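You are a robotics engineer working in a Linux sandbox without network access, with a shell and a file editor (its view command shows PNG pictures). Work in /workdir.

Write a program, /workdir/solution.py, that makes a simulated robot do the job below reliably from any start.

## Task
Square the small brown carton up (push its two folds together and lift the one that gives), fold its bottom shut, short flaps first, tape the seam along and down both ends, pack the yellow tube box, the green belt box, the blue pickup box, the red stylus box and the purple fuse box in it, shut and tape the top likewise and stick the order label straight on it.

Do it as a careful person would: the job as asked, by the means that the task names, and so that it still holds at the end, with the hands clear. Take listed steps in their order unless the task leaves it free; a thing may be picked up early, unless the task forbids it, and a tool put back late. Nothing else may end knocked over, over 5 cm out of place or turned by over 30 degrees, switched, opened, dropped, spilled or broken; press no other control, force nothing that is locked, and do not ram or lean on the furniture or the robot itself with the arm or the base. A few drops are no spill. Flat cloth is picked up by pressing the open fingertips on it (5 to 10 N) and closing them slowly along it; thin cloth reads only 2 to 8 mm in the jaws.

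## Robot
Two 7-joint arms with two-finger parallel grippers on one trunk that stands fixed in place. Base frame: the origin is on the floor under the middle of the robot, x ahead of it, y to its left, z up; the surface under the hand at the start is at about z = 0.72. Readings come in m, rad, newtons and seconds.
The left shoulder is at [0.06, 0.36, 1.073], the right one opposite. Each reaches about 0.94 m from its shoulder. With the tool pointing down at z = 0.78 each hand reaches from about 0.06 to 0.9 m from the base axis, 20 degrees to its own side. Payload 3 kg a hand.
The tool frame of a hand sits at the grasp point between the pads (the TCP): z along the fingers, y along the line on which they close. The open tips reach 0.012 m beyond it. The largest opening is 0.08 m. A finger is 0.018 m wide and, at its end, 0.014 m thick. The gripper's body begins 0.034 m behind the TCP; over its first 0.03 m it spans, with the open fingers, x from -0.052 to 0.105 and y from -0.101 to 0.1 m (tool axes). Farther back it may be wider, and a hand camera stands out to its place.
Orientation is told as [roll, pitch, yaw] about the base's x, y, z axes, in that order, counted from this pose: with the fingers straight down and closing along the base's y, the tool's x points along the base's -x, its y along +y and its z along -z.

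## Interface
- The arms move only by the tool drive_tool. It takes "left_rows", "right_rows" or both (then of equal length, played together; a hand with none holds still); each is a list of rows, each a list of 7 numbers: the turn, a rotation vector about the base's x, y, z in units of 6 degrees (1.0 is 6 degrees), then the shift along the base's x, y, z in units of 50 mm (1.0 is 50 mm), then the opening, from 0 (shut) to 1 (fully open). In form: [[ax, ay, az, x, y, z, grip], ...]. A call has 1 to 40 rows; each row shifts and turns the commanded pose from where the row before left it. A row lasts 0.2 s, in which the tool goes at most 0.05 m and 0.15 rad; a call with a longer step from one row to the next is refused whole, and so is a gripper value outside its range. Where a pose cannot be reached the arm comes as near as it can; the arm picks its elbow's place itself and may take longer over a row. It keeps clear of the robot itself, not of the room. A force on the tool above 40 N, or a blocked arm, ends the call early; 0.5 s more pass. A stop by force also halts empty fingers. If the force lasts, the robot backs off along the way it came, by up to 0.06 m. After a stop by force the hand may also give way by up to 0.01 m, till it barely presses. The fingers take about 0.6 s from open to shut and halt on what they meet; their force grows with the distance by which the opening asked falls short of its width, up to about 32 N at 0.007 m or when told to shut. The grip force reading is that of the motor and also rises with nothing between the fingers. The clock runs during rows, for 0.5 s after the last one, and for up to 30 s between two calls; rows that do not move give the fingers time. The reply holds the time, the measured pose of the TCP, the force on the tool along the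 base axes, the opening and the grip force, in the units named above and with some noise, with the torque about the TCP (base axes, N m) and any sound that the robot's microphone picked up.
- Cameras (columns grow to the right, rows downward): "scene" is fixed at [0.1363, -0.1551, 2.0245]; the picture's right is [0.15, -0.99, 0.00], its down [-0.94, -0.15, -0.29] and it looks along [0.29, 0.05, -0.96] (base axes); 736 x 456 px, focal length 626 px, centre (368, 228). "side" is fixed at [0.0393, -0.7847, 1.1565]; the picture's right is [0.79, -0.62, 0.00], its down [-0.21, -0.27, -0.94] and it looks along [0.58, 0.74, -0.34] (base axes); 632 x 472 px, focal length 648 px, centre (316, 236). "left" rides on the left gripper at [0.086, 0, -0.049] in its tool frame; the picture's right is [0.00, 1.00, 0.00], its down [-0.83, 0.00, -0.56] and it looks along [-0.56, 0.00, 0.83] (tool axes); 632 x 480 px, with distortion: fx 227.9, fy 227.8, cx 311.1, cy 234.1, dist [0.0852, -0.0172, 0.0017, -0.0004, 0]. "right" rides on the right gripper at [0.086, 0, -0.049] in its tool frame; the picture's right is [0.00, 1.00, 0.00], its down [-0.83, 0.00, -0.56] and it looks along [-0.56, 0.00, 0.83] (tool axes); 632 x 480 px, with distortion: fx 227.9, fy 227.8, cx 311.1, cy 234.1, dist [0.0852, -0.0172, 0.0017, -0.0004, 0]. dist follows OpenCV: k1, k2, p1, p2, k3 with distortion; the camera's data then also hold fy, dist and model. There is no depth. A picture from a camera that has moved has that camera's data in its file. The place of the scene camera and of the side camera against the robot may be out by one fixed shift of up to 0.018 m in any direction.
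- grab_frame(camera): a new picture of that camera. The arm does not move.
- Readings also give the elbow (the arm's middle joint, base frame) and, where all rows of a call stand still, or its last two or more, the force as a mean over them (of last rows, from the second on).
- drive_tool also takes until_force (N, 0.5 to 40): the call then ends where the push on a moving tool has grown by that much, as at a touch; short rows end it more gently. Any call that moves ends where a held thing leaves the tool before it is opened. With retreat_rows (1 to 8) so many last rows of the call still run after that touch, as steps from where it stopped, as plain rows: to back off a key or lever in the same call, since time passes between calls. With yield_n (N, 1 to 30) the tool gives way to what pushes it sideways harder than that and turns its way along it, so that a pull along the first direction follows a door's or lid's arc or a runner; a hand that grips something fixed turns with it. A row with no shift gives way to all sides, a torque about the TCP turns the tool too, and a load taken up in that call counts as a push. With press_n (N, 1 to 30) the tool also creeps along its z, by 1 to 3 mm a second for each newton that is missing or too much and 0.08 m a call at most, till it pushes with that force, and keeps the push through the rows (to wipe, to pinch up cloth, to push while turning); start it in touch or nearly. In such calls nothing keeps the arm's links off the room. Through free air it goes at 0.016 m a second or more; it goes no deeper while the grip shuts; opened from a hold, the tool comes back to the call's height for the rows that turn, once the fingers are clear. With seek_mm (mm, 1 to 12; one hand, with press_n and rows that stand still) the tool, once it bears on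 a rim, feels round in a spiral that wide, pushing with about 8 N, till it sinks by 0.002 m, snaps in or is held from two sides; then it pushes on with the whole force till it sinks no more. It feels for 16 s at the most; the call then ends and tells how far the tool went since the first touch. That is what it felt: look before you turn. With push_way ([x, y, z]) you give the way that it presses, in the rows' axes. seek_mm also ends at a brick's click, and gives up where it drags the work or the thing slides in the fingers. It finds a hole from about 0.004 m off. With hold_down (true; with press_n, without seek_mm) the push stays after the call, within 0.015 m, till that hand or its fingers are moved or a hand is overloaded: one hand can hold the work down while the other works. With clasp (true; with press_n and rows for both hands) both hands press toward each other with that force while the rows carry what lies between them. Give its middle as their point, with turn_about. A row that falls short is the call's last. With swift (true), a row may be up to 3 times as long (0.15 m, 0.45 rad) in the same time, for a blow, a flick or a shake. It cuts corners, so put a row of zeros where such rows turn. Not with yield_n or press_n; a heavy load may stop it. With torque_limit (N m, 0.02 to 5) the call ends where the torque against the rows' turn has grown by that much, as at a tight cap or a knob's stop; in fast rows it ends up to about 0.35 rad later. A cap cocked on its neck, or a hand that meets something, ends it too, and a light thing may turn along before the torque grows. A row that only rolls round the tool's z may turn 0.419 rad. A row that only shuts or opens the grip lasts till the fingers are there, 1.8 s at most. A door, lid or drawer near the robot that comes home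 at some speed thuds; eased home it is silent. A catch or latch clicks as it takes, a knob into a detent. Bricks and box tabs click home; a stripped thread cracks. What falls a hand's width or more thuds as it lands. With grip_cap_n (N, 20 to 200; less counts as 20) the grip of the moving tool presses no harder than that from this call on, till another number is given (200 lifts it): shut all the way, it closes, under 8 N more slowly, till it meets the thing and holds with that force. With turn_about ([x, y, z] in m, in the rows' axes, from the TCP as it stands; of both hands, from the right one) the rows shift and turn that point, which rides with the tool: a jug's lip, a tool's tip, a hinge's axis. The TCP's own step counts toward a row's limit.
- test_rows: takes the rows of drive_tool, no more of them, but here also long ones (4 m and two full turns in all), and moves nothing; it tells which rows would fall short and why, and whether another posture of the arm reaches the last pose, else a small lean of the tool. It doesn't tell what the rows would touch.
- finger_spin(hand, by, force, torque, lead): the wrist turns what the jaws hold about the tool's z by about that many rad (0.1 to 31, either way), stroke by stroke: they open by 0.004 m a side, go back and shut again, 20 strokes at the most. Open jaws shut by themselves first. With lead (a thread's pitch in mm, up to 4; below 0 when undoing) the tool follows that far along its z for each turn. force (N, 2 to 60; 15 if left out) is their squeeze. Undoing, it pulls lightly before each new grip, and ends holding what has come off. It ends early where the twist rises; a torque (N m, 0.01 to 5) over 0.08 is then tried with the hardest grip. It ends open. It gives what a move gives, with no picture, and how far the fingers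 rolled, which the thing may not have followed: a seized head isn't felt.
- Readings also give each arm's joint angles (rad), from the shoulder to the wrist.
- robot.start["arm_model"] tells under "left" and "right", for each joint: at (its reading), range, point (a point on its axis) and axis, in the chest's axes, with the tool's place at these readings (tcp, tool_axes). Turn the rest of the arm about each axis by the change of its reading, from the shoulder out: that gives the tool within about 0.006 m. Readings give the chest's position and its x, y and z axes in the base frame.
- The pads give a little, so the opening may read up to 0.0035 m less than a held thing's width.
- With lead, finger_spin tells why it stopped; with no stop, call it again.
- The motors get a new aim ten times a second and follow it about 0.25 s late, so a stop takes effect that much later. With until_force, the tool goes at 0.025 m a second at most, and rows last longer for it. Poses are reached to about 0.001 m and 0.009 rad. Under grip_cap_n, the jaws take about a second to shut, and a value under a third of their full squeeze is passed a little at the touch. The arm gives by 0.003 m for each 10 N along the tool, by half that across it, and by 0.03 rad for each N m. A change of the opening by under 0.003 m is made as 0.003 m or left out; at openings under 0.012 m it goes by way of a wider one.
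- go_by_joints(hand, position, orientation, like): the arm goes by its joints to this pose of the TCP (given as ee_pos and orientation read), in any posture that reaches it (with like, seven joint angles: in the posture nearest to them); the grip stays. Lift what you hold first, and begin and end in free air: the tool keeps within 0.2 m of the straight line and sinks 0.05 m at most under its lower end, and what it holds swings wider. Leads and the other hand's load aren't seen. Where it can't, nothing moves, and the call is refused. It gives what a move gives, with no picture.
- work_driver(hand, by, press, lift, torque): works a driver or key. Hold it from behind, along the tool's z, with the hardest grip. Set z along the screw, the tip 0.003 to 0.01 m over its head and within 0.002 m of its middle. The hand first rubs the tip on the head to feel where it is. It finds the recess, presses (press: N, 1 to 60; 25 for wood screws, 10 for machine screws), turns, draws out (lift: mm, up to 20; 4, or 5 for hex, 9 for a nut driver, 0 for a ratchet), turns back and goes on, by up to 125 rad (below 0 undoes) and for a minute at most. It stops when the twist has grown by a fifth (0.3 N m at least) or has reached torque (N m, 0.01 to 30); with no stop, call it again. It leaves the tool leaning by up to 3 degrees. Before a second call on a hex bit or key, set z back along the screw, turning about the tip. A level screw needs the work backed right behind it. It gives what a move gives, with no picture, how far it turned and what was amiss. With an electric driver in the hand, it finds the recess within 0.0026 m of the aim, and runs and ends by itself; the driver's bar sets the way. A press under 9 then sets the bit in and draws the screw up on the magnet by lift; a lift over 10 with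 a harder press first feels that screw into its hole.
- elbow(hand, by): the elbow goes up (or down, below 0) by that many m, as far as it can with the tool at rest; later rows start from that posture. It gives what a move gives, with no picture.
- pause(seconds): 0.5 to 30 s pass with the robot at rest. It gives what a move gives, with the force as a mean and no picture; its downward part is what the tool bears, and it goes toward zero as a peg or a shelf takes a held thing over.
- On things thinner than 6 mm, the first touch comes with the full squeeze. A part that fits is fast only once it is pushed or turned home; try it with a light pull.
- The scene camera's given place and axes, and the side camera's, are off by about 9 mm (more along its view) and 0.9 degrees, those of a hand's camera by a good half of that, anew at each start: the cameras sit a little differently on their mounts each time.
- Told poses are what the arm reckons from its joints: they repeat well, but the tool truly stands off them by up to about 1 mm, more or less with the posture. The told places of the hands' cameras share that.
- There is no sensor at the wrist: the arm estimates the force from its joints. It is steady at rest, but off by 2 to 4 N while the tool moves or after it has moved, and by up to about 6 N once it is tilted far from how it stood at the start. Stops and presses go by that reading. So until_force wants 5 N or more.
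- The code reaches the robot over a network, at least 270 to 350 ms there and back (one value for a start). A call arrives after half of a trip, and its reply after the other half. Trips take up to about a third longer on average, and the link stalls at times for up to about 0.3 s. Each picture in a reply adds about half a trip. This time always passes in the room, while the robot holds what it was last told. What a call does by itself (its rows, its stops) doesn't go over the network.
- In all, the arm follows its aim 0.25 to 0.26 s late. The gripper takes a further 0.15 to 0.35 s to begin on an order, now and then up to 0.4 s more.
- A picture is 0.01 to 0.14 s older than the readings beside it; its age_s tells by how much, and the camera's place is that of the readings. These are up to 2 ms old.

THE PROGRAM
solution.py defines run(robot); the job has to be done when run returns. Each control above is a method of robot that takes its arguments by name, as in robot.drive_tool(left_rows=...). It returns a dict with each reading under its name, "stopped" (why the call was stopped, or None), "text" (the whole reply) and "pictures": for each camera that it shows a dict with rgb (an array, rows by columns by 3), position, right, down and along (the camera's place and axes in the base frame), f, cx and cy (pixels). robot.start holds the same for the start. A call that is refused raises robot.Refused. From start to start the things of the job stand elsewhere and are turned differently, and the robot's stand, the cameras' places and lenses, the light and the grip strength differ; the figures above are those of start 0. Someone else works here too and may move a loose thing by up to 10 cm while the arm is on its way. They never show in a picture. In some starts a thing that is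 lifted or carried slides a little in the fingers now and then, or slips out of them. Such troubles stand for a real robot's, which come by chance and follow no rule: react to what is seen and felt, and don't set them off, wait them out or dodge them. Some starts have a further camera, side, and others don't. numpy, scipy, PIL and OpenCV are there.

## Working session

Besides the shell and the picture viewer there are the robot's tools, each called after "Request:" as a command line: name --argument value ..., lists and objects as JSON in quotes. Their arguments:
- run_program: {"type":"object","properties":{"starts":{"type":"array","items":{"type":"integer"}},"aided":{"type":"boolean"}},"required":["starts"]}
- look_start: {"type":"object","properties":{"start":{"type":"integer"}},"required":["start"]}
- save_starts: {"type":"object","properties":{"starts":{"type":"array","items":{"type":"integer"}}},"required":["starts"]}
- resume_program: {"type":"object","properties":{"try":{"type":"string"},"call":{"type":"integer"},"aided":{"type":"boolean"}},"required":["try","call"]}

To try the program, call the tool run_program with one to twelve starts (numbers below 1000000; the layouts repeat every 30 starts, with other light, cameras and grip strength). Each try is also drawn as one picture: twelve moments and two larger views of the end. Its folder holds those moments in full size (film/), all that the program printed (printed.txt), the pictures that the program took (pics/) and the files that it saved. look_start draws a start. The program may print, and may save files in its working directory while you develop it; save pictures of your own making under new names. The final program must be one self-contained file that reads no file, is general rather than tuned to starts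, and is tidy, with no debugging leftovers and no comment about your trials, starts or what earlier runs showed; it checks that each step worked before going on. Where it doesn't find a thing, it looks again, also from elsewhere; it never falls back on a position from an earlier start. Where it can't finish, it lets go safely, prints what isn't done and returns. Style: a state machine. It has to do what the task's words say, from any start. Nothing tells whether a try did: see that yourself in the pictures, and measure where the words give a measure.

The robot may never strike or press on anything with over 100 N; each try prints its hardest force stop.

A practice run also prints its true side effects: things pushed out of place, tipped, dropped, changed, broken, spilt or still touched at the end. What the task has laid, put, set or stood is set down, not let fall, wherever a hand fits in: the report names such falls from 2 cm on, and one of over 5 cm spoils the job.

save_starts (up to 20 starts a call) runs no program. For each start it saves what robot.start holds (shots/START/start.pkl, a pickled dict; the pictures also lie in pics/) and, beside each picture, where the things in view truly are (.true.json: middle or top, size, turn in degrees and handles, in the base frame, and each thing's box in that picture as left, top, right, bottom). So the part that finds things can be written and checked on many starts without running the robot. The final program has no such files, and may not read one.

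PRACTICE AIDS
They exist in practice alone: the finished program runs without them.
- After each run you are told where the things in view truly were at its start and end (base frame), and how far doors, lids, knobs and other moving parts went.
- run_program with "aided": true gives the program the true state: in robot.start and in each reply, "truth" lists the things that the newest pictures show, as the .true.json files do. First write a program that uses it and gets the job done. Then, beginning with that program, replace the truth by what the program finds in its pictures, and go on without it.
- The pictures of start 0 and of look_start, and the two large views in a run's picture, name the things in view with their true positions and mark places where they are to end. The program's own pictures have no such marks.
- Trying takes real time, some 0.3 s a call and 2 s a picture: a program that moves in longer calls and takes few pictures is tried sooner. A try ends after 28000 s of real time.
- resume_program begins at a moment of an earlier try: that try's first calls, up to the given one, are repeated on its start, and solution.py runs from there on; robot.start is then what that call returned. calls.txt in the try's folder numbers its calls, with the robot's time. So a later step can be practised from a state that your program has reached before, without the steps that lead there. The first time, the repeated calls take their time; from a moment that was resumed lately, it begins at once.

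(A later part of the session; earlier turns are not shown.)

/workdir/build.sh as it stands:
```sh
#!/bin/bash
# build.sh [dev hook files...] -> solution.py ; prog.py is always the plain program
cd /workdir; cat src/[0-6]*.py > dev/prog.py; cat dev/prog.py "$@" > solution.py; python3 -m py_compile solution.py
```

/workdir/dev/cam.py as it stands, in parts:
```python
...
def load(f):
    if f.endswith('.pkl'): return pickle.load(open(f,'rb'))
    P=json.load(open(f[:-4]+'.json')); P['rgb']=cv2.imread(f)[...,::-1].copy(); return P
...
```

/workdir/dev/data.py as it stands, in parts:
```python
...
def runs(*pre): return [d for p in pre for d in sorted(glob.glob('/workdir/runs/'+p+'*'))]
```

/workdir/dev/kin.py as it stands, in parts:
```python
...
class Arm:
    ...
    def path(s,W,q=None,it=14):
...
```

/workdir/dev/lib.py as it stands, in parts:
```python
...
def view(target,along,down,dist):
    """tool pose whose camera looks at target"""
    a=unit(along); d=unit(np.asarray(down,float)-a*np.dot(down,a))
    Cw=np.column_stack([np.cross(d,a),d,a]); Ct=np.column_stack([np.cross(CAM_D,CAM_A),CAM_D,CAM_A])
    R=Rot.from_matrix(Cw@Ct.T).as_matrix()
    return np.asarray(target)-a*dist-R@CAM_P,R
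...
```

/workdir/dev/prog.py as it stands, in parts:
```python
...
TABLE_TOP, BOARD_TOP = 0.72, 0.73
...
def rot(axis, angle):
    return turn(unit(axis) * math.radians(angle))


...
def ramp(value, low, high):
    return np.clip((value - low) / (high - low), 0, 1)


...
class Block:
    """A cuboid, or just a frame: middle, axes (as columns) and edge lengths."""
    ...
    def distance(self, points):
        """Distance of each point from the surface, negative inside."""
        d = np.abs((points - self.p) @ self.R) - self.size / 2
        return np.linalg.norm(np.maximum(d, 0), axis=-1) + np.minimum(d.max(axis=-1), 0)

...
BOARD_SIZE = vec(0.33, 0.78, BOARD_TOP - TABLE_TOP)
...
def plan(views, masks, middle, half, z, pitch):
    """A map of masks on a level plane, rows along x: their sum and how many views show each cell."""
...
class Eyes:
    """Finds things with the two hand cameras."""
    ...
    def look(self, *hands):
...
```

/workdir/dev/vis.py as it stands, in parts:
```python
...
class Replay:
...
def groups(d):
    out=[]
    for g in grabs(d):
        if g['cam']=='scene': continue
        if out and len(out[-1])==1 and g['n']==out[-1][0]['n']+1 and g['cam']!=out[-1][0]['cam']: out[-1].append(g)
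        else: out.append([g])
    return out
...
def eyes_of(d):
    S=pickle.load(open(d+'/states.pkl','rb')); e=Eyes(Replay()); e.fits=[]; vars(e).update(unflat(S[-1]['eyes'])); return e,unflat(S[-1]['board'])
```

```bash
cd /workdir; cat src/30_eyes.py
```

```text
# ---------------------------------------------------------------------------------------- eyes

MOUNT_SPREAD = [0.004, 0.004, 0.008, 0.007, 0.007, 0.007]


def hand_blocks(pose, opening):
    """The parts of a hand, a little too large."""
    hand = Block(pose.p, pose.R)
    return ([hand.part((0, side * (opening / 2 + 0.015), -0.011), (0.022, 0.034, 0.05))
             for side in (1, -1)]
            + [hand.part((0, 0, -0.085), (0.056, 0.21, 0.104)),
               hand.part((0.093, 0, -0.06), (0.04, 0.04, 0.04)),
               hand.part((0, 0, -0.2), (0.1, 0.1, 0.14))])


def card_mask(view):
    return np.minimum(ramp(view.warm, 0.03, 0.21), ramp(view.yellow, 0.07, 0.3))


def table_mask(view):
    return ramp(view.yellow - view.warm, 0.12, 0.32) * (view.warm < 0)


def colour_mask(view, colour):
    hue, tolerance, least = colour
    off = np.abs(wrap(np.degrees(np.arctan2(view.yellow, view.warm)) - hue))
    mask = (ramp(np.hypot(view.warm, view.yellow), 0.72 * least, 1.28 * least)
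            * ramp(off, tolerance + 4, tolerance - 4))
    chroma = np.ptp(np.exp([view.light + view.warm, view.light, view.light - view.yellow]), axis=0)
    peak = cv2.dilate(chroma * mask, np.ones((5, 5)))
    return mask * ramp(chroma / (peak + 1), 0.4, 0.6)       # without the blur round bright patches


def level_frame(x, y, yaw, z=BOARD_TOP):
    return Block(vec(x, y, z), rot(Z, yaw))


def plan(views, masks, middle, half, z, pitch):
    """A map of masks on a level plane, rows along x: their sum and how many views show each cell."""
    xs, ys = (np.arange(-h, h + pitch / 2, pitch) for h in half)
    points = np.stack(np.broadcast_arrays(middle[0] + xs[:, None], middle[1] + ys, z), -1)
    shown = [view.shows(points) for view in views]
    total = sum(sample(mask, view.project(points)) * seen
                for view, mask, seen in zip(views, masks, shown))
    return points, total, sum(shown)


def dense_places(views, masks, middle, half, z, window, least):
    """The places on a level plane around which the masks are strong, the strongest first."""
    points, total, count = plan(views, masks, middle, half, z, 0.004)
    density = cv2.blur((total / np.maximum(count, 1)).astype(np.float32),
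                       tuple(round(side / 0.004) for side in window[::-1]))
    places = []
    while density.max() > least and len(places) < 4:
        places.append(points.reshape(-1, 3)[density.argmax()])
        density[np.linalg.norm(points - places[-1], axis=-1) < 0.08] = 0
    return places


def colour_cast(views, board):
    """The tint that the grey board has in one camera's views."""
    spots = np.array([board.point(x, y, 0) for x in np.linspace(-0.15, 0.15, 30)
                      for y in np.linspace(-0.37, 0.37, 70)])
    tints = np.hstack([[sample(channel, view.project(spots[view.shows(spots)]))
                        for channel in (view.warm, view.yellow)] for view in views]).T
    cast = np.zeros(2)
    for limit in (0.22, 0.12, 0.08):
        grey = np.linalg.norm(tints - cast, axis=1) < limit
        cast = np.median(tints[grey], axis=0) if grey.any() else cast
    return cast


def region(view, block):
    """A mask of the part of a picture that a block would fill."""
    outline = cv2.convexHull(np.clip(view.project(block.corners()), -999, 9999).astype(np.int32))
    return cv2.fillConvexPoly(np.zeros(view.light.shape, np.uint8), outline, 1)


def hull_of(mask, more=0.0):
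    """The filled hull of a mask's larger patches and of what adjoins them in another, or None."""
    count, patches = cv2.connectedComponents((np.maximum(mask, more) > 0.4).astype(np.uint8))
    weights = np.bincount(patches.ravel(), (mask > 0.8).ravel(), count)
    if weights.max() < 15:
        return None
    pixels = cv2.findNonZero((weights > 0.03 * weights.max())[patches].astype(np.uint8))
    hull = cv2.fillConvexPoly(np.zeros(mask.shape, np.uint8), cv2.convexHull(pixels), 1)
    return cv2.GaussianBlur(hull.astype(np.float32), (0, 0), 0.6)


def box_hulls(views, masks, space, glare):
    """The views that show a box within a space, each with its hull; glare counts if asked for."""
    hulls = []
    for view, mask in zip(views, masks):
        if view.shows(space.p[None])[0]:
            inside = region(view, space)
            bright = view.light > np.median(view.light[inside > 0]) + 0.3
            hull = hull_of(mask * inside, glare * inside * bright * (1 - card_mask(view)))
            if hull is not None:
                hulls.append((view, hull))
    return hulls


def coverage(view, mask, points):
    """How much more of a mask than of its background lies within the hull of some points."""
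    hull = cv2.convexHull(np.clip(view.project(points), -999, 9999).astype(np.float32) / 4)
    small = mask[::4, ::4]
    inside = cv2.fillConvexPoly(np.zeros(small.shape, np.uint8), hull.round().astype(np.int32), 1)
    return (small[inside > 0] - 0.5).sum()


def flap_evidence(views, masks, carton):
    """How well the pictures show the edges of the flaps in work, and card between those edges."""
    panels = carton.panels()
    flaps, walls = panels[1::3], panels[::3]
    grid = np.array(list(itertools.product(np.linspace(-0.42, 0.42, 10), [0], (-0.1, 0.15, 0.4))))
    faces = np.vstack([flap.p + (grid * flap.size) @ flap.R.T for flap in flaps])
    level = np.repeat(np.abs(carton.flaps) > FOLDED, len(grid))
    evidence = 0.0
    for view, mask in zip(views, masks):
        _, pixels, normals = contours(view, flaps, walls, free=False)
        spots = pixels[:, None] + normals[:, None] * np.arange(-3, 4)[:, None]
        profiles = np.array([sample(c, spots) for c in (view.light, view.warm, view.yellow)])
        jumps = np.abs(profiles[..., 2:] - profiles[..., :-2]).sum(axis=0).max(axis=-1)
        evidence += (ramp(jumps, 0.06, 0.25) * sample(mask, spots[:, 0]) - 0.6).sum()
        shown = view.shows(faces + unit(view.p - carton.middle) * 0.008, flaps + walls)
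        pixels = view.project(faces[shown])
        light = sample(view.light, pixels)
        dark = level[shown] * ramp(light.max(initial=0) - light, 0.9, 1.4)
        evidence += (sample(mask, pixels) - 1 - dark).sum()
    return evidence


def fit_carton(views, masks, guess, reaches):
    """The support for the carton that fits best near a guess, and that carton."""
    def carton(n):
        return Carton(guess.posture, *n[:4], tuple(n[4:]))

    def scene(n):
        panels = carton(n).panels()
        return [(view, mask, panels) for view, mask in zip(views, masks)]

    spread = [10] + [0.1] * 4 if guess.posture == "lying" else [1.5] + [4] * 4
    numbers, support = fit(scene, [guess.x, guess.y, guess.yaw, guess.skew, *guess.flaps],
                           [0.02, 0.02, 8] + spread, reaches)
    return support, carton(numbers)


def with_flaps_seen(views, masks, carton):
    """The carton with each flap at the angle that the pictures bear out best."""
    flaps = list(carton.flaps)
    for k in (2, 3, 0, 1):
        if k < 2 and min(flaps[2:]) > FOLDED:       # hidden under the long flaps
            flaps[k] = 90
            continue

        def evidence(angle):
            turned = replace(carton, flaps=(*flaps[:k], angle, *flaps[k + 1:]))
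            return flap_evidence(views, masks, turned) - min(10, abs(angle - flaps[k]) / 3)

        flaps[k] = max(range(-102 if k >= 2 else -30, 91, 4), key=evidence)
    return replace(carton, flaps=tuple(flaps))


def measure_carton(views, masks, guess, flaps_known=False):
    _, carton = fit_carton(views, masks, guess, (30, 20, 12, 8, 5, 3))
    if carton.posture in ("inverted", "upright") and not flaps_known:
        carton = with_flaps_seen(views, masks, carton)
    return fit_carton(views, masks, carton, (6, 4, 3, 2))


def carton_guesses(views, masks, expected, board):
    """For each way that the carton may lie, the place on the board where it covers most card."""
    kinds = [Carton("lying", 0, 0, 0, skew) for skew in (88, 60, 30, 0)]
    kinds += [expected if posture == expected.posture else Carton(posture, 0, 0, 100)
              for posture in ("inverted", "on end", "upright")]
    places = [board.point(x, y, 0) * vec(1, 1, 0)
              for x in np.arange(-0.15, 0.16, 0.03) for y in np.arange(-0.24, 0.31, 0.03)]
    for kind in kinds:
        guesses = []
        for yaw in kind.yaw + np.arange(-90, 90, 15):
            shape = replace(kind, x=0, y=0, yaw=yaw)
            points = np.vstack([panel.corners() for panel in shape.panels()])
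            guesses += [(sum(coverage(view, mask, points + place) for view, mask in zip(views, masks)),
                         replace(shape, x=place[0], y=place[1])) for place in places]
        yield max(guesses, key=FIRST)[1]


def fit_box(hulls, guess, floor, tilt):
    """The box that fits best near a guess, with its lowest corner on a floor, and its support."""
    def box(n):
        R = turn(n[2:]) @ guess.R
        height = (np.hypot(R[2], 0.02) - 0.02 * (1 - R[2] ** 2)) @ guess.size / 2
        return Block(vec(n[0], n[1], floor + height), R, guess.size)

    numbers, support = fit(lambda n: [(view, hull, [box(n)]) for view, hull in hulls],
                           [*guess.p[:2], 0, 0, 0], [0.02, 0.02, tilt, tilt, 0.6],
                           (16, 12, 8, 6, 4, 3, 2, 2))
    return support, box(numbers)


def measure_box(hulls, size, board):
    """The box that fills some hulls and lies on a given face, level or tilted, and its support."""
    view, hull = max(hulls, key=lambda pair: pair[1].sum())
    place = view.ground(np.argwhere(hull > 0.5).mean(axis=0)[::-1], BOARD_TOP + size[2] / 2)
    off_board = replace(furniture(board)[0], size=BOARD_SIZE + Z).distance(place)
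    floors = [BOARD_TOP] * int(off_board < 0.015) + [TABLE_TOP] * int(off_board > -0.015)
    support, level = max((fit_box(hulls, Block(place, rot(Z, yaw), size), floor, 1e-4)
                          for yaw in range(0, 180, 30) for floor in floors), key=FIRST)
    tilted_support, tilted = max(
        (fit_box(hulls, replace(level, R=rot(azimuth(angle), 16) @ level.R), floors[-1], 0.25)
         for angle in range(0, 360, 90)), key=FIRST)
    doubt = 0.03 if -0.015 < off_board < 0.06 else 0.25     # boxes tilt over the board's edge
    return max((support, level), (tilted_support - doubt, tilted), key=FIRST)


def fit_gun(views, guess, spread, reaches):
    """The gun that fits best near a guess, and its support; the spread is in its own axes."""
    def gun(n):
        return Block(guess.point(*n[:3]), guess.R @ turn(n[3:]))

    masks = [colour_mask(view, RED) for view in views]
    numbers, support = fit(lambda n: [(view, mask, gun_parts(gun(n)))
                                      for view, mask in zip(views, masks)],
                           np.zeros(6), spread, reaches)
    return support, gun(numbers)


def fit_label(views, guess):
    """The white label that lies near a guess, or None."""
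    hulls = []
    for view in views:
        inside = region(view, guess.part((0, 0, 0), (0.13, 0.1, 0.01))) > 0
        if inside.any():
            white = (ramp(view.light - np.percentile(view.light[inside], 90), -0.32, -0.12)
                     * ramp(np.hypot(view.warm, view.yellow), 0.3, 0.2))
            hulls += [(view, hull) for hull in [hull_of(white * inside)] if hull is not None]

    def label(n):
        return replace(guess, p=guess.p + vec(*n[:2], 0), R=rot(Z, n[2]) @ guess.R)

    if not hulls:
        return None
    numbers, support = fit(lambda n: [(view, hull, [label(n)]) for view, hull in hulls],
                           np.zeros(3), [0.02, 0.02, 15])
    Eyes.label_support = support
    return label(numbers) if support > 0.6 else None


def tape_contrast(view, carton, near, up):
    """How much the middle of the carton differs from both its sides at a place along the seam."""
    across = azimuth(carton.yaw - carton.skew)
    way = Z if up < 0 else carton.near
    points = np.array([[carton.point(0, near, up) + across * (left + side) + way * ahead
                        for side in np.linspace(-0.008, 0.008, 5)
                        for ahead in np.linspace(-0.006, 0.006, 5)] for left in (-0.043, 0, 0.043)])
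    if not view.shows(points + unit(view.p - points[1, 12]) * 0.01, carton.panels()).all():
        return 0.0
    shades = np.array([np.median(sample(channel, view.project(points)), axis=1)
                       for channel in (view.warm, view.yellow / 2, view.light / 4)])
    return np.linalg.norm(shades @ vec(-0.5, 1, -0.5))


class Eyes:
    """Finds things with the two hand cameras."""

    def __init__(self, arms):
        self.arms = arms
        self.mounts = {hand: np.zeros(6) for hand in HANDS}
        self.casts = {hand: np.zeros(2) for hand in HANDS}

    def look(self, *hands):
        screens = [block for hand in HANDS
                   for block in hand_blocks(self.arms.pose(hand), self.arms.width(hand))]
        views = []
        for hand in hands:
            picture = self.arms.robot.grab_frame(camera=hand)["pictures"][hand]
            smooth = cv2.GaussianBlur(np.asarray(picture["rgb"], np.float32), (0, 0), 0.7)
            red, green, blue = cv2.split(np.log(smooth + 4))
            lens = np.array([[picture["f"], 0, picture["cx"]],
                             [0, picture.get("fy", picture["f"]), picture["cy"]], [0, 0, 1]])
            axes = frame(vec(*picture["along"]), vec(*picture["right"]))
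            view = View(hand, vec(*picture["position"]), axes, lens,
                        vec(*picture.get("dist", [0] * 5)), green, red - green, green - blue, screens)
            views.append(view.corrected(self.mounts[hand], self.casts[hand]))
        return views

    def find_board(self, views):
        """Roughly: the board is a patch that is not green, with green table all round it."""
        masks = [ramp(-view.warm, 0.07, 0.13) * (view.yellow > 0.1) for view in views]
        points, total, count = plan(views, masks, (0.55, -0.1), (0.5, 0.8), BOARD_TOP, 0.005)
        green = np.where(count > 0, total / np.maximum(count, 1) - 0.5, 0).astype(np.float32)
        cells = np.stack(np.meshgrid(np.arange(-60, 61), np.arange(-95, 96), [0], indexing="ij"), -1)
        best, board = 0.25, None
        for yaw in range(-24, 25, 2):
            gap = Block(np.zeros(3), rot(Z, yaw), BOARD_SIZE + Z).distance(cells[:, :, 0] * 0.005)
            kernel = (np.sign(gap) * (np.abs(gap) < 0.02)).astype(np.float32)
            match = cv2.filter2D(green, -1, 2 * kernel / np.abs(kernel).sum(),
                                 borderType=cv2.BORDER_CONSTANT)
            if match.max() > best:
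                best = match.max()
                board = level_frame(*points.reshape(-1, 3)[match.argmax(), :2], yaw)
        return board

    def calibrate(self, views, board):
        """Find the cameras' errors, the board and the flat carton, so that all views agree.

        Returns the corrected views, the board and the carton.
        """
        casts = {hand: colour_cast([view for view in views if view.hand == hand], board)
                 for hand in HANDS}
        views = [view.corrected(cast=casts[view.hand]) for view in views]
        boards, cards = [1 - table_mask(view) for view in views], [card_mask(view) for view in views]
        places = dense_places(views, cards, board.p, (0.3, 0.4), BOARD_TOP + 0.007, (0.22, 0.335), 0.5)
        if not places:
            raise Trouble("the carton is not in sight")

        def remounted(n):
            return [view.corrected(n[:6] if view.hand == "left" else n[6:12]) for view in views]

        def scene(n):
            slab, panels = furniture(level_frame(*n[12:15]))[:1], Carton("lying", *n[15:], 88).panels()
            return ([(view, mask, slab) for view, mask in zip(remounted(n), boards)]
                    + [(view, mask, panels) for view, mask in zip(remounted(n), cards)])

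        yaw = bearing(board.R[:, 0])
        n, self.support = fit(scene, [0] * 12 + [*board.p[:2], yaw, *places[0][:2], yaw],
                         MOUNT_SPREAD * 2 + [0.02, 0.02, 3] * 2, (14, 10, 6, 4, 3, 2, 2))
        if self.support < 0.5:
            raise Trouble("the views do not agree on the board and the carton")
        for hand, mount in zip(HANDS, (n[:6], n[6:12])):
            self.mounts[hand] += mount
            self.casts[hand] += casts[hand]
        return remounted(n), level_frame(*n[12:15]), Carton("lying", *n[15:], 88)

    def find_carton(self, views, expected, board, flaps_known=False):
        masks = [card_mask(view) for view in views]
        fits = [measure_carton(views, masks, expected, flaps_known)]
        if fits[0][0] < 0.5:
            for guess in carton_guesses(views, masks, expected, board):
                support, carton = measure_carton(views, masks, guess)
                fits.append((support - 0.1 * (carton.posture != expected.posture), carton))
        self.fits = [round(float(f[0]), 2) for f in fits]
        self.support, carton = max(fits, key=FIRST)
        return carton if self.support > 0.4 else None

    def find_box(self, views, name, board, expected=None):
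        """A box, with its z axis upward and its other axes as near as can be to the expected."""
        item = ITEMS[name]
        masks = [colour_mask(view, item.colour) for view in views]
        places = dense_places(views, masks, board.point(0.03, 0.19, 0), (0.27, 0.4),
                              BOARD_TOP + 0.015, (0.044, 0.044), 0.04)
        side = 1.6 * max(item.size) + 0.03
        best, box = 0.35, None
        for place, face, glare in itertools.product(places, range(3), (False, True)):
            doubt = 0.12 * (face > 0) + 0.05 * glare        # boxes mostly lie on their usual face
            hulls = best + doubt < 0.85 and box_hulls(
                views, masks, Block(place, np.eye(3), vec(side, side, 0.05)), glare)
            if hulls:
                support, found = measure_box(hulls, np.roll(item.size, face), board)
                self.fits.append(round(float(support), 2))
                if support - doubt > best:
                    best, box = support - doubt, found
        self.support = best
        if box is None or expected is None:
            return box
        turns = [Block(box.p, box.R @ rot(Z, 90 * k), box.size[[k % 2, 1 - k % 2, 2]]) for k in range(4)]
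        return min(turns, key=lambda other: np.abs(other.corners() - expected.corners()).sum())

    def find_gun(self, views, board):
        """The frame of the tape gun, if it lies with its hub upward."""
        masks = [colour_mask(view, RED) for view in views]
        top = BOARD_TOP + GUN_HEIGHT + HUB[2]
        fits = []
        for hub in dense_places(views, masks, board.point(0, -0.2, 0), (0.25, 0.4), top,
                                (0.052, 0.052), 0.6):
            def redness(gun):
                points = np.array([gun.point(x, 0, -0.005) for x in np.linspace(0, 0.12, 12)])
                return sum(sample(mask, view.project(points)).sum() for view, mask in zip(views, masks))

            guess = max((Block(hub - rot(Z, yaw) @ HUB, rot(Z, yaw)) for yaw in range(0, 360, 3)),
                        key=redness)
            reaches = (16, 10, 6, 4, 3, 2, 2)
            fits.append(fit_gun(views, guess, [0.01, 0.01, 1e-4, 1e-4, 1e-4, 0.1], reaches))
            support, gun = fit_gun(views, guess, [0.01, 0.01, 0.01, 0.15, 0.15, 0.1], reaches)
            fits.append((support - 0.15, gun))
        self.support, gun = max(fits, key=FIRST, default=(0, None))
        return gun if self.support > 0.65 else None

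    def find_gun_slide(self):
        """How far the gun has slid in the right hand, told by the inner edge of its roll."""
        hand = self.arms.pose("right")
        view = replace(self.look("right")[0], screens=[])

        def scene(slide):
            core = Disc(hand.p + hand.R @ (ROLL_CORE + slide), hand.R, vec(0.0762, 0.0762, 0))
            return [(view, -view.light, [core])]

        slide, self.support = fit(scene, np.zeros(3), [0.01, 0.002, 0.004], (60, 40, 24, 16, 10, 6, 4, 3))
        return slide * vec(1, 0, 1) if self.support > 0.5 else None

    def find_label(self, views, board):
        return fit_label(views, board.part((0.063, -0.208, 0.075), LABEL_SIZE))

    def shows_inside(self, views, carton, name):
        """Whether a box's colour shows within the carton."""
        bottom = Block(carton.point(0, 0, -0.05), rot(Z, carton.yaw), vec(0.11, 0.19, 0.05))
        self.count = [cv2.erode(colour_mask(view, ITEMS[name].colour) * region(view, bottom),
                                np.ones((3, 3))).sum() for view in views]
        return max(self.count) > 10

    def taped(self, views, carton):
        """Whether tape shows all along the seam and down both ends."""
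        wall = LENGTH / 2 + CARD
        places = [(-wall, -0.022), *((near, 0.002) for near in (-0.075, -0.025, 0.025, 0.075)),
                  (wall, -0.022)]
        self.contrast = [max(tape_contrast(view, carton, *place) for view in views) for place in places]
        return min(self.contrast) > 0.055

    def labelled(self, views, carton):
        """Whether the label lies on the carton's top, in line with its edges."""
        R = rot(Z, carton.yaw - 90)
        label = fit_label(views, Block(carton.point(0.036, 0, 0.003), R, LABEL_SIZE))
        self.label = label
        return label is not None and abs(wrap(bearing(label.R[:, 0]) - carton.yaw, 90)) < 8
```

```bash
cd /workdir; cat src/25_fit.py; cat dev/vis.py; cat dev/h_cmp.py; ls dev tools
```

```text
# ------------------------------------------------------------------------- fitting to pictures

@dataclass
class View:
    """A picture from a hand's camera."""
    hand: str
    p: np.ndarray           # the camera's place
    R: np.ndarray           # its axes: right, down, along
    lens: np.ndarray        # its matrix
    bend: np.ndarray        # and its distortion
    light: np.ndarray       # log of the green channel
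    warm: np.ndarray        # log of red over green; 0 on the grey board
    yellow: np.ndarray      # log of green over blue; 0 on the grey board
    screens: list           # blocks that hide what is behind them

    def corrected(self, mount=np.zeros(6), cast=np.zeros(2)):
        """The view with an error of the camera's mount or a colour cast taken out."""
        view = replace(self, p=self.p + self.R @ mount[:3], R=self.R @ turn(mount[3:]))
        if cast.any():
            view.warm, view.yellow = self.warm - float(cast[0]), self.yellow - float(cast[1])
        return view

    def project(self, points):
        x, y, z = np.moveaxis((points - self.p) @ self.R, -1, 0)
        x, y = x / np.maximum(z, 0.005), y / np.maximum(z, 0.005)
        k1, k2, p1, p2, k3 = self.bend
        r = np.minimum(x * x + y * y, 3.5)
        gain = 1 + r * (k1 + r * (k2 + r * k3)) + 2 * (p1 * y + p2 * x)
        return np.stack([x * gain + p2 * r, y * gain + p1 * r, np.ones_like(x)], -1) @ self.lens[:2].T

    def ground(self, pixel, z):
        """The point at a height that a pixel shows."""
        x, y = cv2.undistortPoints(vec(*pixel).reshape(1, 1, 2), self.lens, self.bend).ravel()
        ray = self.R @ vec(x, y, 1)
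        return self.p + ray * (z - self.p[2]) / min(ray[2], -0.05)

    def shows(self, points, solids=()):
        """Which points are in the picture and hidden neither by a screen nor by these solids."""
        pixels = self.project(points)
        shown = ((points - self.p) @ self.R[:, 2] > 0.015) & (pixels > 4).all(axis=-1)
        shown &= (pixels < vec(*self.light.shape[::-1]) - 5).all(axis=-1)
        for block in [*self.screens, *solids]:
            shown &= block.entry(self.p, points) > 0.995
        return shown


def sample(image, pixels):
    """The values of an image at some pixels."""
    spots = np.clip(pixels, -1, 9999).astype(np.float32).reshape(-1, 2)
    width = 1000
    padded = np.resize(spots, (len(spots) // width + 1, width, 2))
    values = cv2.remap(image, padded, None, cv2.INTER_LINEAR, borderMode=cv2.BORDER_REPLICATE)
    return values.ravel()[:len(spots)].reshape(pixels.shape[:-1])


def edge_spots(solids):
    return np.vstack([solid.edges() for solid in solids])


def contours(view, solids, behind=(), free=True):
    """The visible spots of edges at which solids turn away from the camera.

    Returns their numbers, their pixels and their outward normals in the picture. If free, only
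    those count that stand against the background and not against another solid.
    """
    points, tangents, first, second = edge_spots(solids).transpose(1, 0, 2)
    rays = points - view.p
    chosen = np.flatnonzero((rays * first).sum(1) * (rays * second).sum(1) < 0)
    points, tangents = points[chosen], tangents[chosen]
    outward = np.cross(rays[chosen], tangents)
    outward *= (np.sign((outward * (first + second)[chosen]).sum(1))
                / np.linalg.norm(outward, axis=1))[:, None]
    beside = points + outward * (0.005 if free else 0.001)
    keep = view.shows(beside, () if free else [*solids, *behind])
    for solid in [*solids, *behind] * free:
        keep &= np.isinf(solid.entry(view.p, beside))
    pixels = view.project(points[keep])
    along = view.project(points[keep] + tangents[keep] * 0.0005) - pixels
    normals = along[:, ::-1] * vec(1, -1) / np.linalg.norm(along, axis=1, keepdims=True)
    side = np.sign((normals * (view.project(beside[keep]) - pixels)).sum(1))
    return chosen[keep], pixels, normals * side[:, None]


def steps(mask, pixels, normals, reach):
    """How far outward from each pixel a mask falls off most clearly, and by how much."""
    width = int(np.clip(reach // 3, 2, 6))
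    offsets = np.arange(-reach - width - 1, reach + width + 2)
    profile = sample(mask, pixels[:, None] + normals[:, None] * offsets[:, None])
    inner = slice(width, len(offsets) - width)
    fall = sum(np.roll(profile, k, 1) - np.roll(profile, -k, 1)
               for k in range(1, width + 1))[:, inner] / width
    offsets = offsets[inner]
    best = 1 + np.argmax((fall * np.exp(-(offsets / (1.5 * reach)) ** 2))[:, 1:-1], axis=1)
    before, peak, after = (fall[np.arange(len(best)), best + k] for k in (-1, 0, 1))
    shift = np.clip((after - before) / np.maximum(2 * (2 * peak - before - after), 1e-3), -1, 1)
    return offsets[best] + shift, np.maximum(peak, 0)


def fit(scene, start, spread, reaches=(24, 16, 10, 6, 4, 3, 2)):
    """Find the numbers for which the outlines of some solids lie on the borders of masks.

    scene(numbers) lists (view, mask, solids); spread tells how far each number may be from its
    start. Returns the numbers and the share of the outlines that the masks bear out.
    """
    start, spread = np.asarray(start, float), np.asarray(spread, float)
    change, support = np.zeros(len(start)), 0.0
    for reach in reaches:
        sights = scene(start + change * spread)
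        found = [contours(view, solids) for view, _, solids in sights]
        offsets, weights = np.hstack([steps(mask, pixels, normals, reach) for (_, mask, _), (
            _, pixels, normals) in zip(sights, found)])
        if len(offsets) < 12:
            return start, 0.0

        def shifts(other):
            return np.hstack([
                ((view.project(edge_spots(solids)[chosen, 0]) - pixels) * normals).sum(1)
                for (view, _, solids), (chosen, pixels, normals) in zip(scene(other), found)])

        slopes = np.column_stack([shifts(start + (change + nudge) * spread) / 0.01
                                  for nudge in np.eye(len(start)) * 0.01])
        step, scale = np.zeros(len(start)), max(0.7, reach / 4)
        for tolerance in (4 * scale, 2 * scale, scale, scale):
            trust = weights ** 2 / (1 + ((slopes @ step - offsets) / tolerance) ** 2) ** 2
            weighted = slopes.T * trust / (2 * scale) ** 2
            step = np.linalg.solve(weighted @ slopes + np.eye(len(start)), weighted @ offsets - change)
        change += step
        support = np.mean(ramp(weights, 0.1, 0.4) * ramp(np.abs(slopes @ step - offsets), 2.5, 1.2))
    return start + change * spread, support


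"""Replays recorded pictures through the program's Eyes."""
import sys,os,pickle,time,glob; sys.path.insert(0,'/workdir')
from dev.data import *
exec(open('/workdir/dev/prog.py').read()); exec(open('/workdir/dev/h_truth.py').read().split('class TrueEyes')[0])
def unflat(o):
    if isinstance(o,tuple) and len(o)==2 and o[0] in ('Block','Carton','Pose'): return globals()[o[0]](**{k:unflat(v) for k,v in o[1].items()})
    if isinstance(o,dict): return {k:unflat(v) for k,v in o.items()}
    return o
class Replay:
    def __init__(s): s.robot=s; s.g={}
    def grab_frame(s,camera): return {'pictures':{camera:pic(s.g[camera]['path'])}}
    def pose(s,h): return unflat(next(iter(s.g.values()))['aim'])[h]
    def width(s,h): return s.pose(h).opening or 0.02
def look(eyes,gs):
    eyes.arms.g={g['cam']:g for g in gs}; return eyes.look(*[g['cam'] for g in gs])
def groups(d):
    out=[]
    for g in grabs(d):
        if g['cam']=='scene': continue
        if out and len(out[-1])==1 and g['n']==out[-1][0]['n']+1 and g['cam']!=out[-1][0]['cam']: out[-1].append(g)
        else: out.append([g])
    return out
def surveyed(*pre):
    for d in runs(*(pre or ('05','06','07','08'))):
        try: G=groups(d)
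        except Exception: continue
        if len(G)>=3 and all(g[0]['state']=='survey' and len(g)==2 for g in G[:3]): yield d,G
def calibrated(d,G,fresh=False):
    f='/workdir/cal/'+d.split('/')[-1]+'.pkl'; e=Eyes(Replay())
    if fresh or not os.path.exists(f):
        v=look(e,G[0]); b0=e.find_board(v); v+=look(e,G[1])+look(e,G[2]); _,b,c=e.calibrate(v,b0)
        pickle.dump((e.mounts,e.casts,vars(b0),vars(b),c and vars(c)),open(f,'wb'))
    e.mounts,e.casts,b0,b,c=pickle.load(open(f,'rb'))
    return e,Block(**b0),Block(**b),c and Carton(**c)
def draw(view,g,solids,color=(0,255,255),free=True,im=None,scale=1):
    if im is None: im=cv2.resize(cv2.imread(g['path']),None,fx=scale,fy=scale,interpolation=cv2.INTER_CUBIC)
    for p in contours(view,solids,free=free)[1]: cv2.circle(im,tuple(((p+0.5)*scale*8).astype(int).tolist()),6,color,-1,cv2.LINE_AA,3)
    return im
from tools.mont import mont

def eyes_of(d):
    S=pickle.load(open(d+'/states.pkl','rb')); e=Eyes(Replay()); e.fits=[]; vars(e).update(unflat(S[-1]['eyes'])); return e,unflat(S[-1]['board'])


# ---- dev: compare the eyes with the truth
def true_carton(T,e):
    C=T['small brown carton']; f=vec(*C['centre']); W=[t for n,t in T.items() if n.endswith(' wall')]; w=max(W,key=lambda t:t['seen'])
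    th=180-w['now'] if w['name'].endswith('back wall') else w['now']
    posture='lying' if f[2]<0.745 else 'upright' if f[2]<0.79 else 'inverted' if abs(f[2]-0.8415)<0.004 else 'on end'
    if posture=='lying':
        yaw=wrap(C['yaw']+90,180); m=f-azimuth(yaw+90)*0.0675*sincos(th)[1]
        return Carton(posture,m[0],m[1],yaw,90-th)
    y0=e.yaw if e and e.posture!='lying' else 100; yaw=y0+wrap(C['yaw']+90-y0,180); sk=(90-th)*(1 if posture=='inverted' else -1); L=azimuth(yaw); N=np.cross(Z,L)
    c=f+0.069*L-N*0.069*math.tan(math.radians(sk)); fl=list(e.flaps if e else (0,0,0,0)); end='top' if posture=='upright' else 'bottom'
    for n,t in T.items():
        if n.endswith(end+' flap') and t['seen']>=C['seen']-2:
            d=vec(*t['pivot'])-c; a,b=d@N,d@L; fl[(0 if a>0 else 1) if abs(a)>abs(b) else (2 if b>0 else 3)]=t['now']
    if min(fl[2:])>75: fl[:2]=90,90
    return Carton(posture,c[0],c[1],yaw,sk,tuple(fl))
def true_board(T):
    if 'packing job board' in T: t=T['packing job board']; return Block(vec(*t['centre'][:2],0.73),rot(Z,t['yaw']+90))
    return Block(vec(*T['label feeder']['centre'][:2],0.73)-[0.101,-0.208,0],np.eye(3))
def true_box(T,name,board):
    t=T[name]; R=rot(Z,t['yaw']); p=vec(*t['centre'])
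    if 3<t['tilt']<60:
        d=p-board.p; out=X*np.sign(d[0]) if abs(d[0])-0.165>abs(d[1])-0.39 else Y*np.sign(d[1]); R=rot(np.cross(Z,out),t['tilt'])@R
    return Block(p,R,vec(*t['size']))
def _watch(name,tell):
    f=getattr(Eyes,name)
    def g(self,*a,**k):
        self.fits=[]; self.support=0; t0=_time.process_time(); r=f(self,*a,**k)
        try: more=tell(self,r,*a)
        except Exception as e: more=repr(e)
        log('  see',name[:12],'s%.2f'%self.support,self.fits[:8],'%.0fs'%(_time.process_time()-t0),str(more).replace('np.float64','').replace('array',''))
        return r
    setattr(Eyes,name,g)
def _r(v,k=1): return np.round(np.array(v,float)*k,1).tolist()
def _tc(s,c,v,e,*a):
    if c is None or not _TRUTH: return c
    t=true_carton(_TRUTH,e); return c.posture,t.posture,_r([c.x-t.x,c.y-t.y],1000),_r([c.yaw-t.yaw,c.skew-t.skew]),np.round(c.flaps).astype(int).tolist(),np.round(t.flaps).astype(int).tolist()
def _tb(s,b,v,n,*a):
    if b is None: return n,None,_TRUTH.get(n,{}).get('centre')
    o=(n[:6],_r(b.p,100),'yaw%.0f'%bearing(b.R[:,0]),'tilt%.0f'%math.degrees(math.acos(min(1,b.R[2,2]))),'h%.3f'%b.size[2])
    t=_TRUTH.get(n); return o+((_r(b.p-t['centre'],1000),t['yaw'],t['tilt']) if t else ())
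_watch('find_carton',_tc); _watch('find_box',_tb)
_watch('find_gun',lambda s,g,*a:g and (_r(g.p,1000),_r(np.degrees(rotvec(g.R)))))
_watch('find_gun_slide',lambda s,g:None if g is None else _r(g,1000))
_watch('find_label',lambda s,l,*a:l and (_r(l.p,1000),Eyes.label_support))
_watch('shows_inside',lambda s,r,*a:(r,_r(s.count)))
_watch('taped',lambda s,r,*a:(r,_r(s.contrast,100)))
_watch('labelled',lambda s,r,v,c:(r,Eyes.label_support,s.label and wrap(bearing(s.label.R[:,0])-c.yaw,90)))
dev:
bk.py
body.py
cam.py
data.py
ed.py
h_cmp.py
h_log.py
h_opt.py
h_rehearse.py
h_resume.py
h_t1.py
h_t2.py
h_truth.py
kin.py
lib.py
mk.sh
mock.py
near.py
near2.py
prog.py
resume.py
truth.py
v_box.py
v_boxcol.py
v_bshow.py
v_cal.py
v_cart.py
v_chk.py
v_g0.py
v_g1.py
v_gun.py
v_inh.py
v_show.py
v_tape.py
v_tape0.py
vis.py
wdet.py
wsearch.py
wshow.py

tools:
ex.py
f.py
g.py
it.py
m.py
mont.py
p.sh
s.sh
t.py
tab.py
tr.py
tt.py
```

```bash
cd /workdir; export OMP_NUM_THREADS=1; ./build.sh; cat > /tmp/fb.py <<'E'
import sys; sys.path.insert(0,'/workdir')
from dev.vis import *
def fb(views,maskf):
    masks=[maskf(v).astype(np.float32) for v in views]
    points, total, count = plan(views, masks, (0.55, -0.1), (0.5, 0.8), BOARD_TOP, 0.005)
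    green = np.where(count > 0, total / np.maximum(count, 1) - 0.5, 0).astype(np.float32)
    cells = np.stack(np.meshgrid(np.arange(-60, 61), np.arange(-95, 96), [0], indexing="ij"), -1)
    best, board = 0, None
    for yaw in range(-24, 25, 2):
        gap = Block(np.zeros(3), rot(Z, yaw), BOARD_SIZE + Z).distance(cells[:, :, 0] * 0.005)
        kernel = (np.sign(gap) * (np.abs(gap) < 0.02)).astype(np.float32)
        match = cv2.filter2D(green, -1, 2 * kernel / np.abs(kernel).sum(), borderType=cv2.BORDER_CONSTANT)
        if match.max() > best:
            best = match.max(); board=(points.reshape(-1, 3)[match.argmax(), :2],yaw)
    return best,board
seen=set()
for d in runs('05','06'):
    try: G=groups(d)
    except Exception: continue
    if not G or G[0][0]['state']!='survey' or len(G[0])!=2: continue
    st=d.split('_')[-1]
    if st in seen: continue
    seen.add(st)
    e=Eyes(Replay()); v=look(e,G[0])
    T=G[-1][0]['truth']
    try: tb=true_board_(T)
    except Exception: tb=None
    out=[]
    for f in (lambda view:ramp(-view.warm, 0.07, 0.13) * (view.yellow > 0.1), table_mask, lambda view: ramp(view.yellow - view.warm, 0.16, 0.3) * (view.warm < 0.02)):
        b,(p,y)=fb(v,f); out.append('%.2f (%.3f %.3f %d)'%(b,*p,y))
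    print(d.split('/')[-1],*out)
E
python3 /tmp/fb.py
```

```text
051_start0 0.63 (0.550 -0.195 0) 0.72 (0.550 -0.195 0) 0.73 (0.550 -0.195 0)
051_start3 0.38 (0.455 -0.050 0) 0.40 (0.455 -0.055 0) 0.40 (0.455 -0.055 0)
051_start9 0.25 (0.560 -0.205 2) 0.53 (0.560 -0.205 0) 0.53 (0.560 -0.205 0)
052_start1 0.29 (0.655 -0.005 2) 0.58 (0.660 -0.005 0) 0.59 (0.660 -0.005 0)
053_start6 0.53 (0.655 -0.205 0) 0.54 (0.655 -0.205 0) 0.53 (0.655 -0.205 0)
057_start12 0.44 (0.595 -0.015 -2) 0.63 (0.595 -0.015 -2) 0.64 (0.595 -0.015 -2)
057_start18 0.54 (0.510 -0.200 0) 0.57 (0.510 -0.205 0) 0.59 (0.510 -0.205 0)
057_start26 0.56 (0.555 0.005 0) 0.59 (0.555 0.005 0) 0.59 (0.555 0.005 0)
059_start13 0.43 (0.605 -0.100 0) 0.52 (0.605 -0.100 0) 0.51 (0.605 -0.100 0)
059_start4 0.44 (0.605 -0.150 0) 0.51 (0.605 -0.150 0) 0.51 (0.605 -0.150 0)
060_start42 0.59 (0.600 -0.010 0) 0.68 (0.600 -0.010 0) 0.68 (0.600 -0.010 0)
061_start17 0.60 (0.555 -0.055 0) 0.58 (0.555 -0.060 0) 0.59 (0.555 -0.060 0)
061_start23 0.40 (0.455 -0.100 0) 0.43 (0.455 -0.100 0) 0.43 (0.455 -0.100 0)
061_start58 0.39 (0.655 -0.150 0) 0.51 (0.655 -0.150 0) 0.51 (0.655 -0.150 0)
064_start11 0.54 (0.505 -0.100 0) 0.62 (0.505 -0.105 0) 0.62 (0.505 -0.105 0)
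064_start14 0.41 (0.505 -0.150 0) 0.56 (0.510 -0.150 0) 0.57 (0.510 -0.150 0)
064_start2 0.45 (0.660 -0.050 0) 0.48 (0.660 -0.050 0) 0.48 (0.660 -0.050 0)
064_start20 0.54 (0.510 -0.005 0) 0.57 (0.510 -0.005 0) 0.57 (0.510 -0.005 0)
```

```bash
cd /workdir; export OMP_NUM_THREADS=1; ls shots | wc -l; ls shots | tr '\n' ' '; cat > /tmp/casts.py <<'E'
import sys; sys.path.insert(0,'/workdir')
from dev.vis import *
seen=set()
for d in runs('05','06'):
    st=d.split('_')[-1]
    if st in seen: continue
    try: e,b=eyes_of(d)
    except Exception: continue
    if not e.casts['left'].any(): continue
    seen.add(st); print(st,{k:np.round(v,2).tolist() for k,v in e.casts.items()})
E
python3 /tmp/casts.py; ls shots/0 shots/0/pics
```

```text
30
0 1 10 11 12 13 14 15 16 17 18 19 2 20 21 22 23 24 25 26 27 28 29 3 4 5 6 7 8 9 start1 {'left': [0.07, 0.09], 'right': [0.05, 0.06]}
start11 {'left': [0.02, 0.07], 'right': [-0.03, 0.05]}
start13 {'left': [0.01, 0.1], 'right': [0.05, 0.14]}
start14 {'left': [0.04, 0.09], 'right': [0.03, 0.06]}
start2 {'left': [0.03, 0.06], 'right': [0.04, 0.05]}
start20 {'left': [-0.0, 0.04], 'right': [0.01, 0.04]}
start23 {'left': [-0.01, 0.03], 'right': [-0.02, 0.01]}
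start3 {'left': [0.0, 0.02], 'right': [-0.01, 0.01]}
start6 {'left': [0.01, 0.05], 'right': [-0.05, 0.02]}
start9 {'left': [0.03, 0.11], 'right': [0.07, 0.12]}
start17 {'left': [-0.02, -0.01], 'right': [-0.04, -0.05]}
shots/0:
pics
start.pkl

shots/0/pics:
000_left.json
000_left.png
000_left.true.json
000_right.json
000_right.png
000_right.true.json
000_scene.json
000_scene.png
000_scene.true.json
000_side.json
000_side.png
000_side.true.json
```

Request:
save_starts --starts '[1000,1001,1002,1003,1004,1005,1006,1007,1008,1009,1010,1011,1012,1013,1014,1015,1016,1017,1018,1019]'

```text
shots/1000: start.pkl, pics/000_scene.true.json, pics/000_right.true.json, pics/000_left.true.json, pics/000_side.true.json
shots/1001: start.pkl, pics/000_scene.true.json, pics/000_right.true.json, pics/000_left.true.json, pics/000_side.true.json
shots/1002: start.pkl, pics/000_scene.true.json, pics/000_right.true.json, pics/000_left.true.json, pics/000_side.true.json
shots/1003: start.pkl, pics/000_scene.true.json, pics/000_right.true.json, pics/000_left.true.json, pics/000_side.true.json
shots/1004: start.pkl, pics/000_scene.true.json, pics/000_right.true.json, pics/000_left.true.json, pics/000_side.true.json
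shots/1005: start.pkl, pics/000_scene.true.json, pics/000_right.true.json, pics/000_left.true.json, pics/000_side.true.json
shots/1006: start.pkl, pics/000_scene.true.json, pics/000_right.true.json, pics/000_left.true.json, pics/000_side.true.json
shots/1007: start.pkl, pics/000_scene.true.json, pics/000_right.true.json, pics/000_left.true.json, pics/000_side.true.json
shots/1008: start.pkl, pics/000_scene.true.json, pics/000_right.true.json, pics/000_left.true.json, pics/000_side.true.json
shots/1009: start.pkl, pics/000_scene.true.json, pics/000_right.true.json, pics/000_left.true.json, pics/000_side.true.json
shots/1010: start.pkl, pics/000_scene.true.json, pics/000_right.true.json, pics/000_left.true.json, pics/000_side.true.json
shots/1011: start.pkl, pics/000_scene.true.json, pics/000_right.true.json, pics/000_left.true.json, pics/000_side.true.json
shots/1012: start.pkl, pics/000_scene.true.json, pics/000_right.true.json, pics/000_left.true.json, pics/000_side.true.json
shots/1013: start.pkl, pics/000_scene.true.json, pics/000_right.true.json, pics/000_left.true.json, pics/000_side.true.json
shots/1014: start.pkl, pics/000_scene.true.json, pics/000_right.true.json, pics/000_left.true.json, pics/000_side.true.json
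shots/1015: start.pkl, pics/000_scene.true.json, pics/000_right.true.json, pics/000_left.true.json, pics/000_side.true.json
shots/1016: start.pkl, pics/000_scene.true.json, pics/000_right.true.json, pics/000_left.true.json, pics/000_side.true.json
shots/1017: start.pkl, pics/000_scene.true.json, pics/000_right.true.json, pics/000_left.true.json, pics/000_side.true.json
shots/1018: start.pkl, pics/000_scene.true.json, pics/000_right.true.json, pics/000_left.true.json, pics/000_side.true.json
shots/1019: start.pkl, pics/000_scene.true.json, pics/000_right.true.json, pics/000_left.true.json, pics/000_side.true.json
```

Request:
save_starts --starts '[1020,1021,1022,1023,1024,1025,1026,1027,1028,1029,1030,1031,1032,1033,1034,1035,1036,1037,1038,1039]'

```text
shots/1020: start.pkl, pics/000_scene.true.json, pics/000_right.true.json, pics/000_left.true.json, pics/000_side.true.json
shots/1021: start.pkl, pics/000_scene.true.json, pics/000_right.true.json, pics/000_left.true.json, pics/000_side.true.json
shots/1022: start.pkl, pics/000_scene.true.json, pics/000_right.true.json, pics/000_left.true.json, pics/000_side.true.json
shots/1023: start.pkl, pics/000_scene.true.json, pics/000_right.true.json, pics/000_left.true.json, pics/000_side.true.json
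shots/1024: start.pkl, pics/000_scene.true.json, pics/000_right.true.json, pics/000_left.true.json, pics/000_side.true.json
shots/1025: start.pkl, pics/000_scene.true.json, pics/000_right.true.json, pics/000_left.true.json, pics/000_side.true.json
shots/1026: start.pkl, pics/000_scene.true.json, pics/000_right.true.json, pics/000_left.true.json, pics/000_side.true.json
shots/1027: start.pkl, pics/000_scene.true.json, pics/000_right.true.json, pics/000_left.true.json, pics/000_side.true.json
shots/1028: start.pkl, pics/000_scene.true.json, pics/000_right.true.json, pics/000_left.true.json, pics/000_side.true.json
shots/1029: start.pkl, pics/000_scene.true.json, pics/000_right.true.json, pics/000_left.true.json, pics/000_side.true.json
shots/1030: start.pkl, pics/000_scene.true.json, pics/000_right.true.json, pics/000_left.true.json, pics/000_side.true.json
shots/1031: start.pkl, pics/000_scene.true.json, pics/000_right.true.json, pics/000_left.true.json, pics/000_side.true.json
shots/1032: start.pkl, pics/000_scene.true.json, pics/000_right.true.json, pics/000_left.true.json, pics/000_side.true.json
shots/1033: start.pkl, pics/000_scene.true.json, pics/000_right.true.json, pics/000_left.true.json, pics/000_side.true.json
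shots/1034: start.pkl, pics/000_scene.true.json, pics/000_right.true.json, pics/000_left.true.json, pics/000_side.true.json
shots/1035: start.pkl, pics/000_scene.true.json, pics/000_right.true.json, pics/000_left.true.json, pics/000_side.true.json
shots/1036: start.pkl, pics/000_scene.true.json, pics/000_right.true.json, pics/000_left.true.json, pics/000_side.true.json
shots/1037: start.pkl, pics/000_scene.true.json, pics/000_right.true.json, pics/000_left.true.json, pics/000_side.true.json
shots/1038: start.pkl, pics/000_scene.true.json, pics/000_right.true.json, pics/000_left.true.json, pics/000_side.true.json
shots/1039: start.pkl, pics/000_scene.true.json, pics/000_right.true.json, pics/000_left.true.json, pics/000_side.true.json
```

```bash
cd /workdir; cat dev/data.py; python3 -c "
import json; d=json.load(open('shots/1000/pics/000_left.true.json')); print(str(d)[:900])"
```

```text
"""Recorded pictures with the truth at that time."""
import sys,glob,pickle,json,cv2,numpy as np
def pic(p):
    P=json.load(open(p[:-4]+'.json')); P['rgb']=cv2.imread(p)[...,::-1].copy(); return P
def grabs(d):
    G=pickle.load(open(d+'/grabs.pkl','rb')); P=sorted(p for p in glob.glob(d+'/pics/*.png') if '/000_' not in p)
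    for g,p in zip(G,P): g['path']=p; assert p.endswith(g['cam']+'.png'),(p,g['cam'])
    return [g for g in G if 'path' in g]
def runs(*pre): return [d for p in pre for d in sorted(glob.glob('/workdir/runs/'+p+'*'))]
{'time_s': 0.0, 'things': [{'name': 'small brown carton', 'centre': [0.577, -0.035, 0.732], 'size': [0.2, 0.086, 0.004], 'yaw': -91.0, 'tilt': 0, 'foot_top_z': [0.73, 0.733], 'box': [130, 155, 243, 211]}, {'name': 'yellow tube box', 'centre': [0.729, 0.151, 0.747], 'size': [0.085, 0.034, 0.034], 'yaw': -91.0, 'tilt': 0, 'foot_top_z': [0.73, 0.764], 'box': [271, 251, 318, 276]}, {'name': 'small brown carton inside', 'top': [0.54, -0.034, 0.801], 'size': [0.188, 0.123], 'yaw': -91.0}, {'name': 'green belt box', 'centre': [0.649, 0.152, 0.741], 'size': [0.075, 0.045, 0.022], 'yaw': -91.0, 'tilt': 0, 'foot_top_z': [0.73, 0.752], 'box': [270, 213, 316, 240]}, {'name': 'blue pickup box', 'centre': [0.659, 0.252, 0.743], 'size': [0.048, 0.048, 0.034], 'yaw': -4.0, 'tilt': 16, 'foot_top_z': [0.72, 0.766], 'box': [333, 214, 371, 250]}, {'name': 'red stylus box', 'centre': [0.719, 0.0, 0.743], 'si
```

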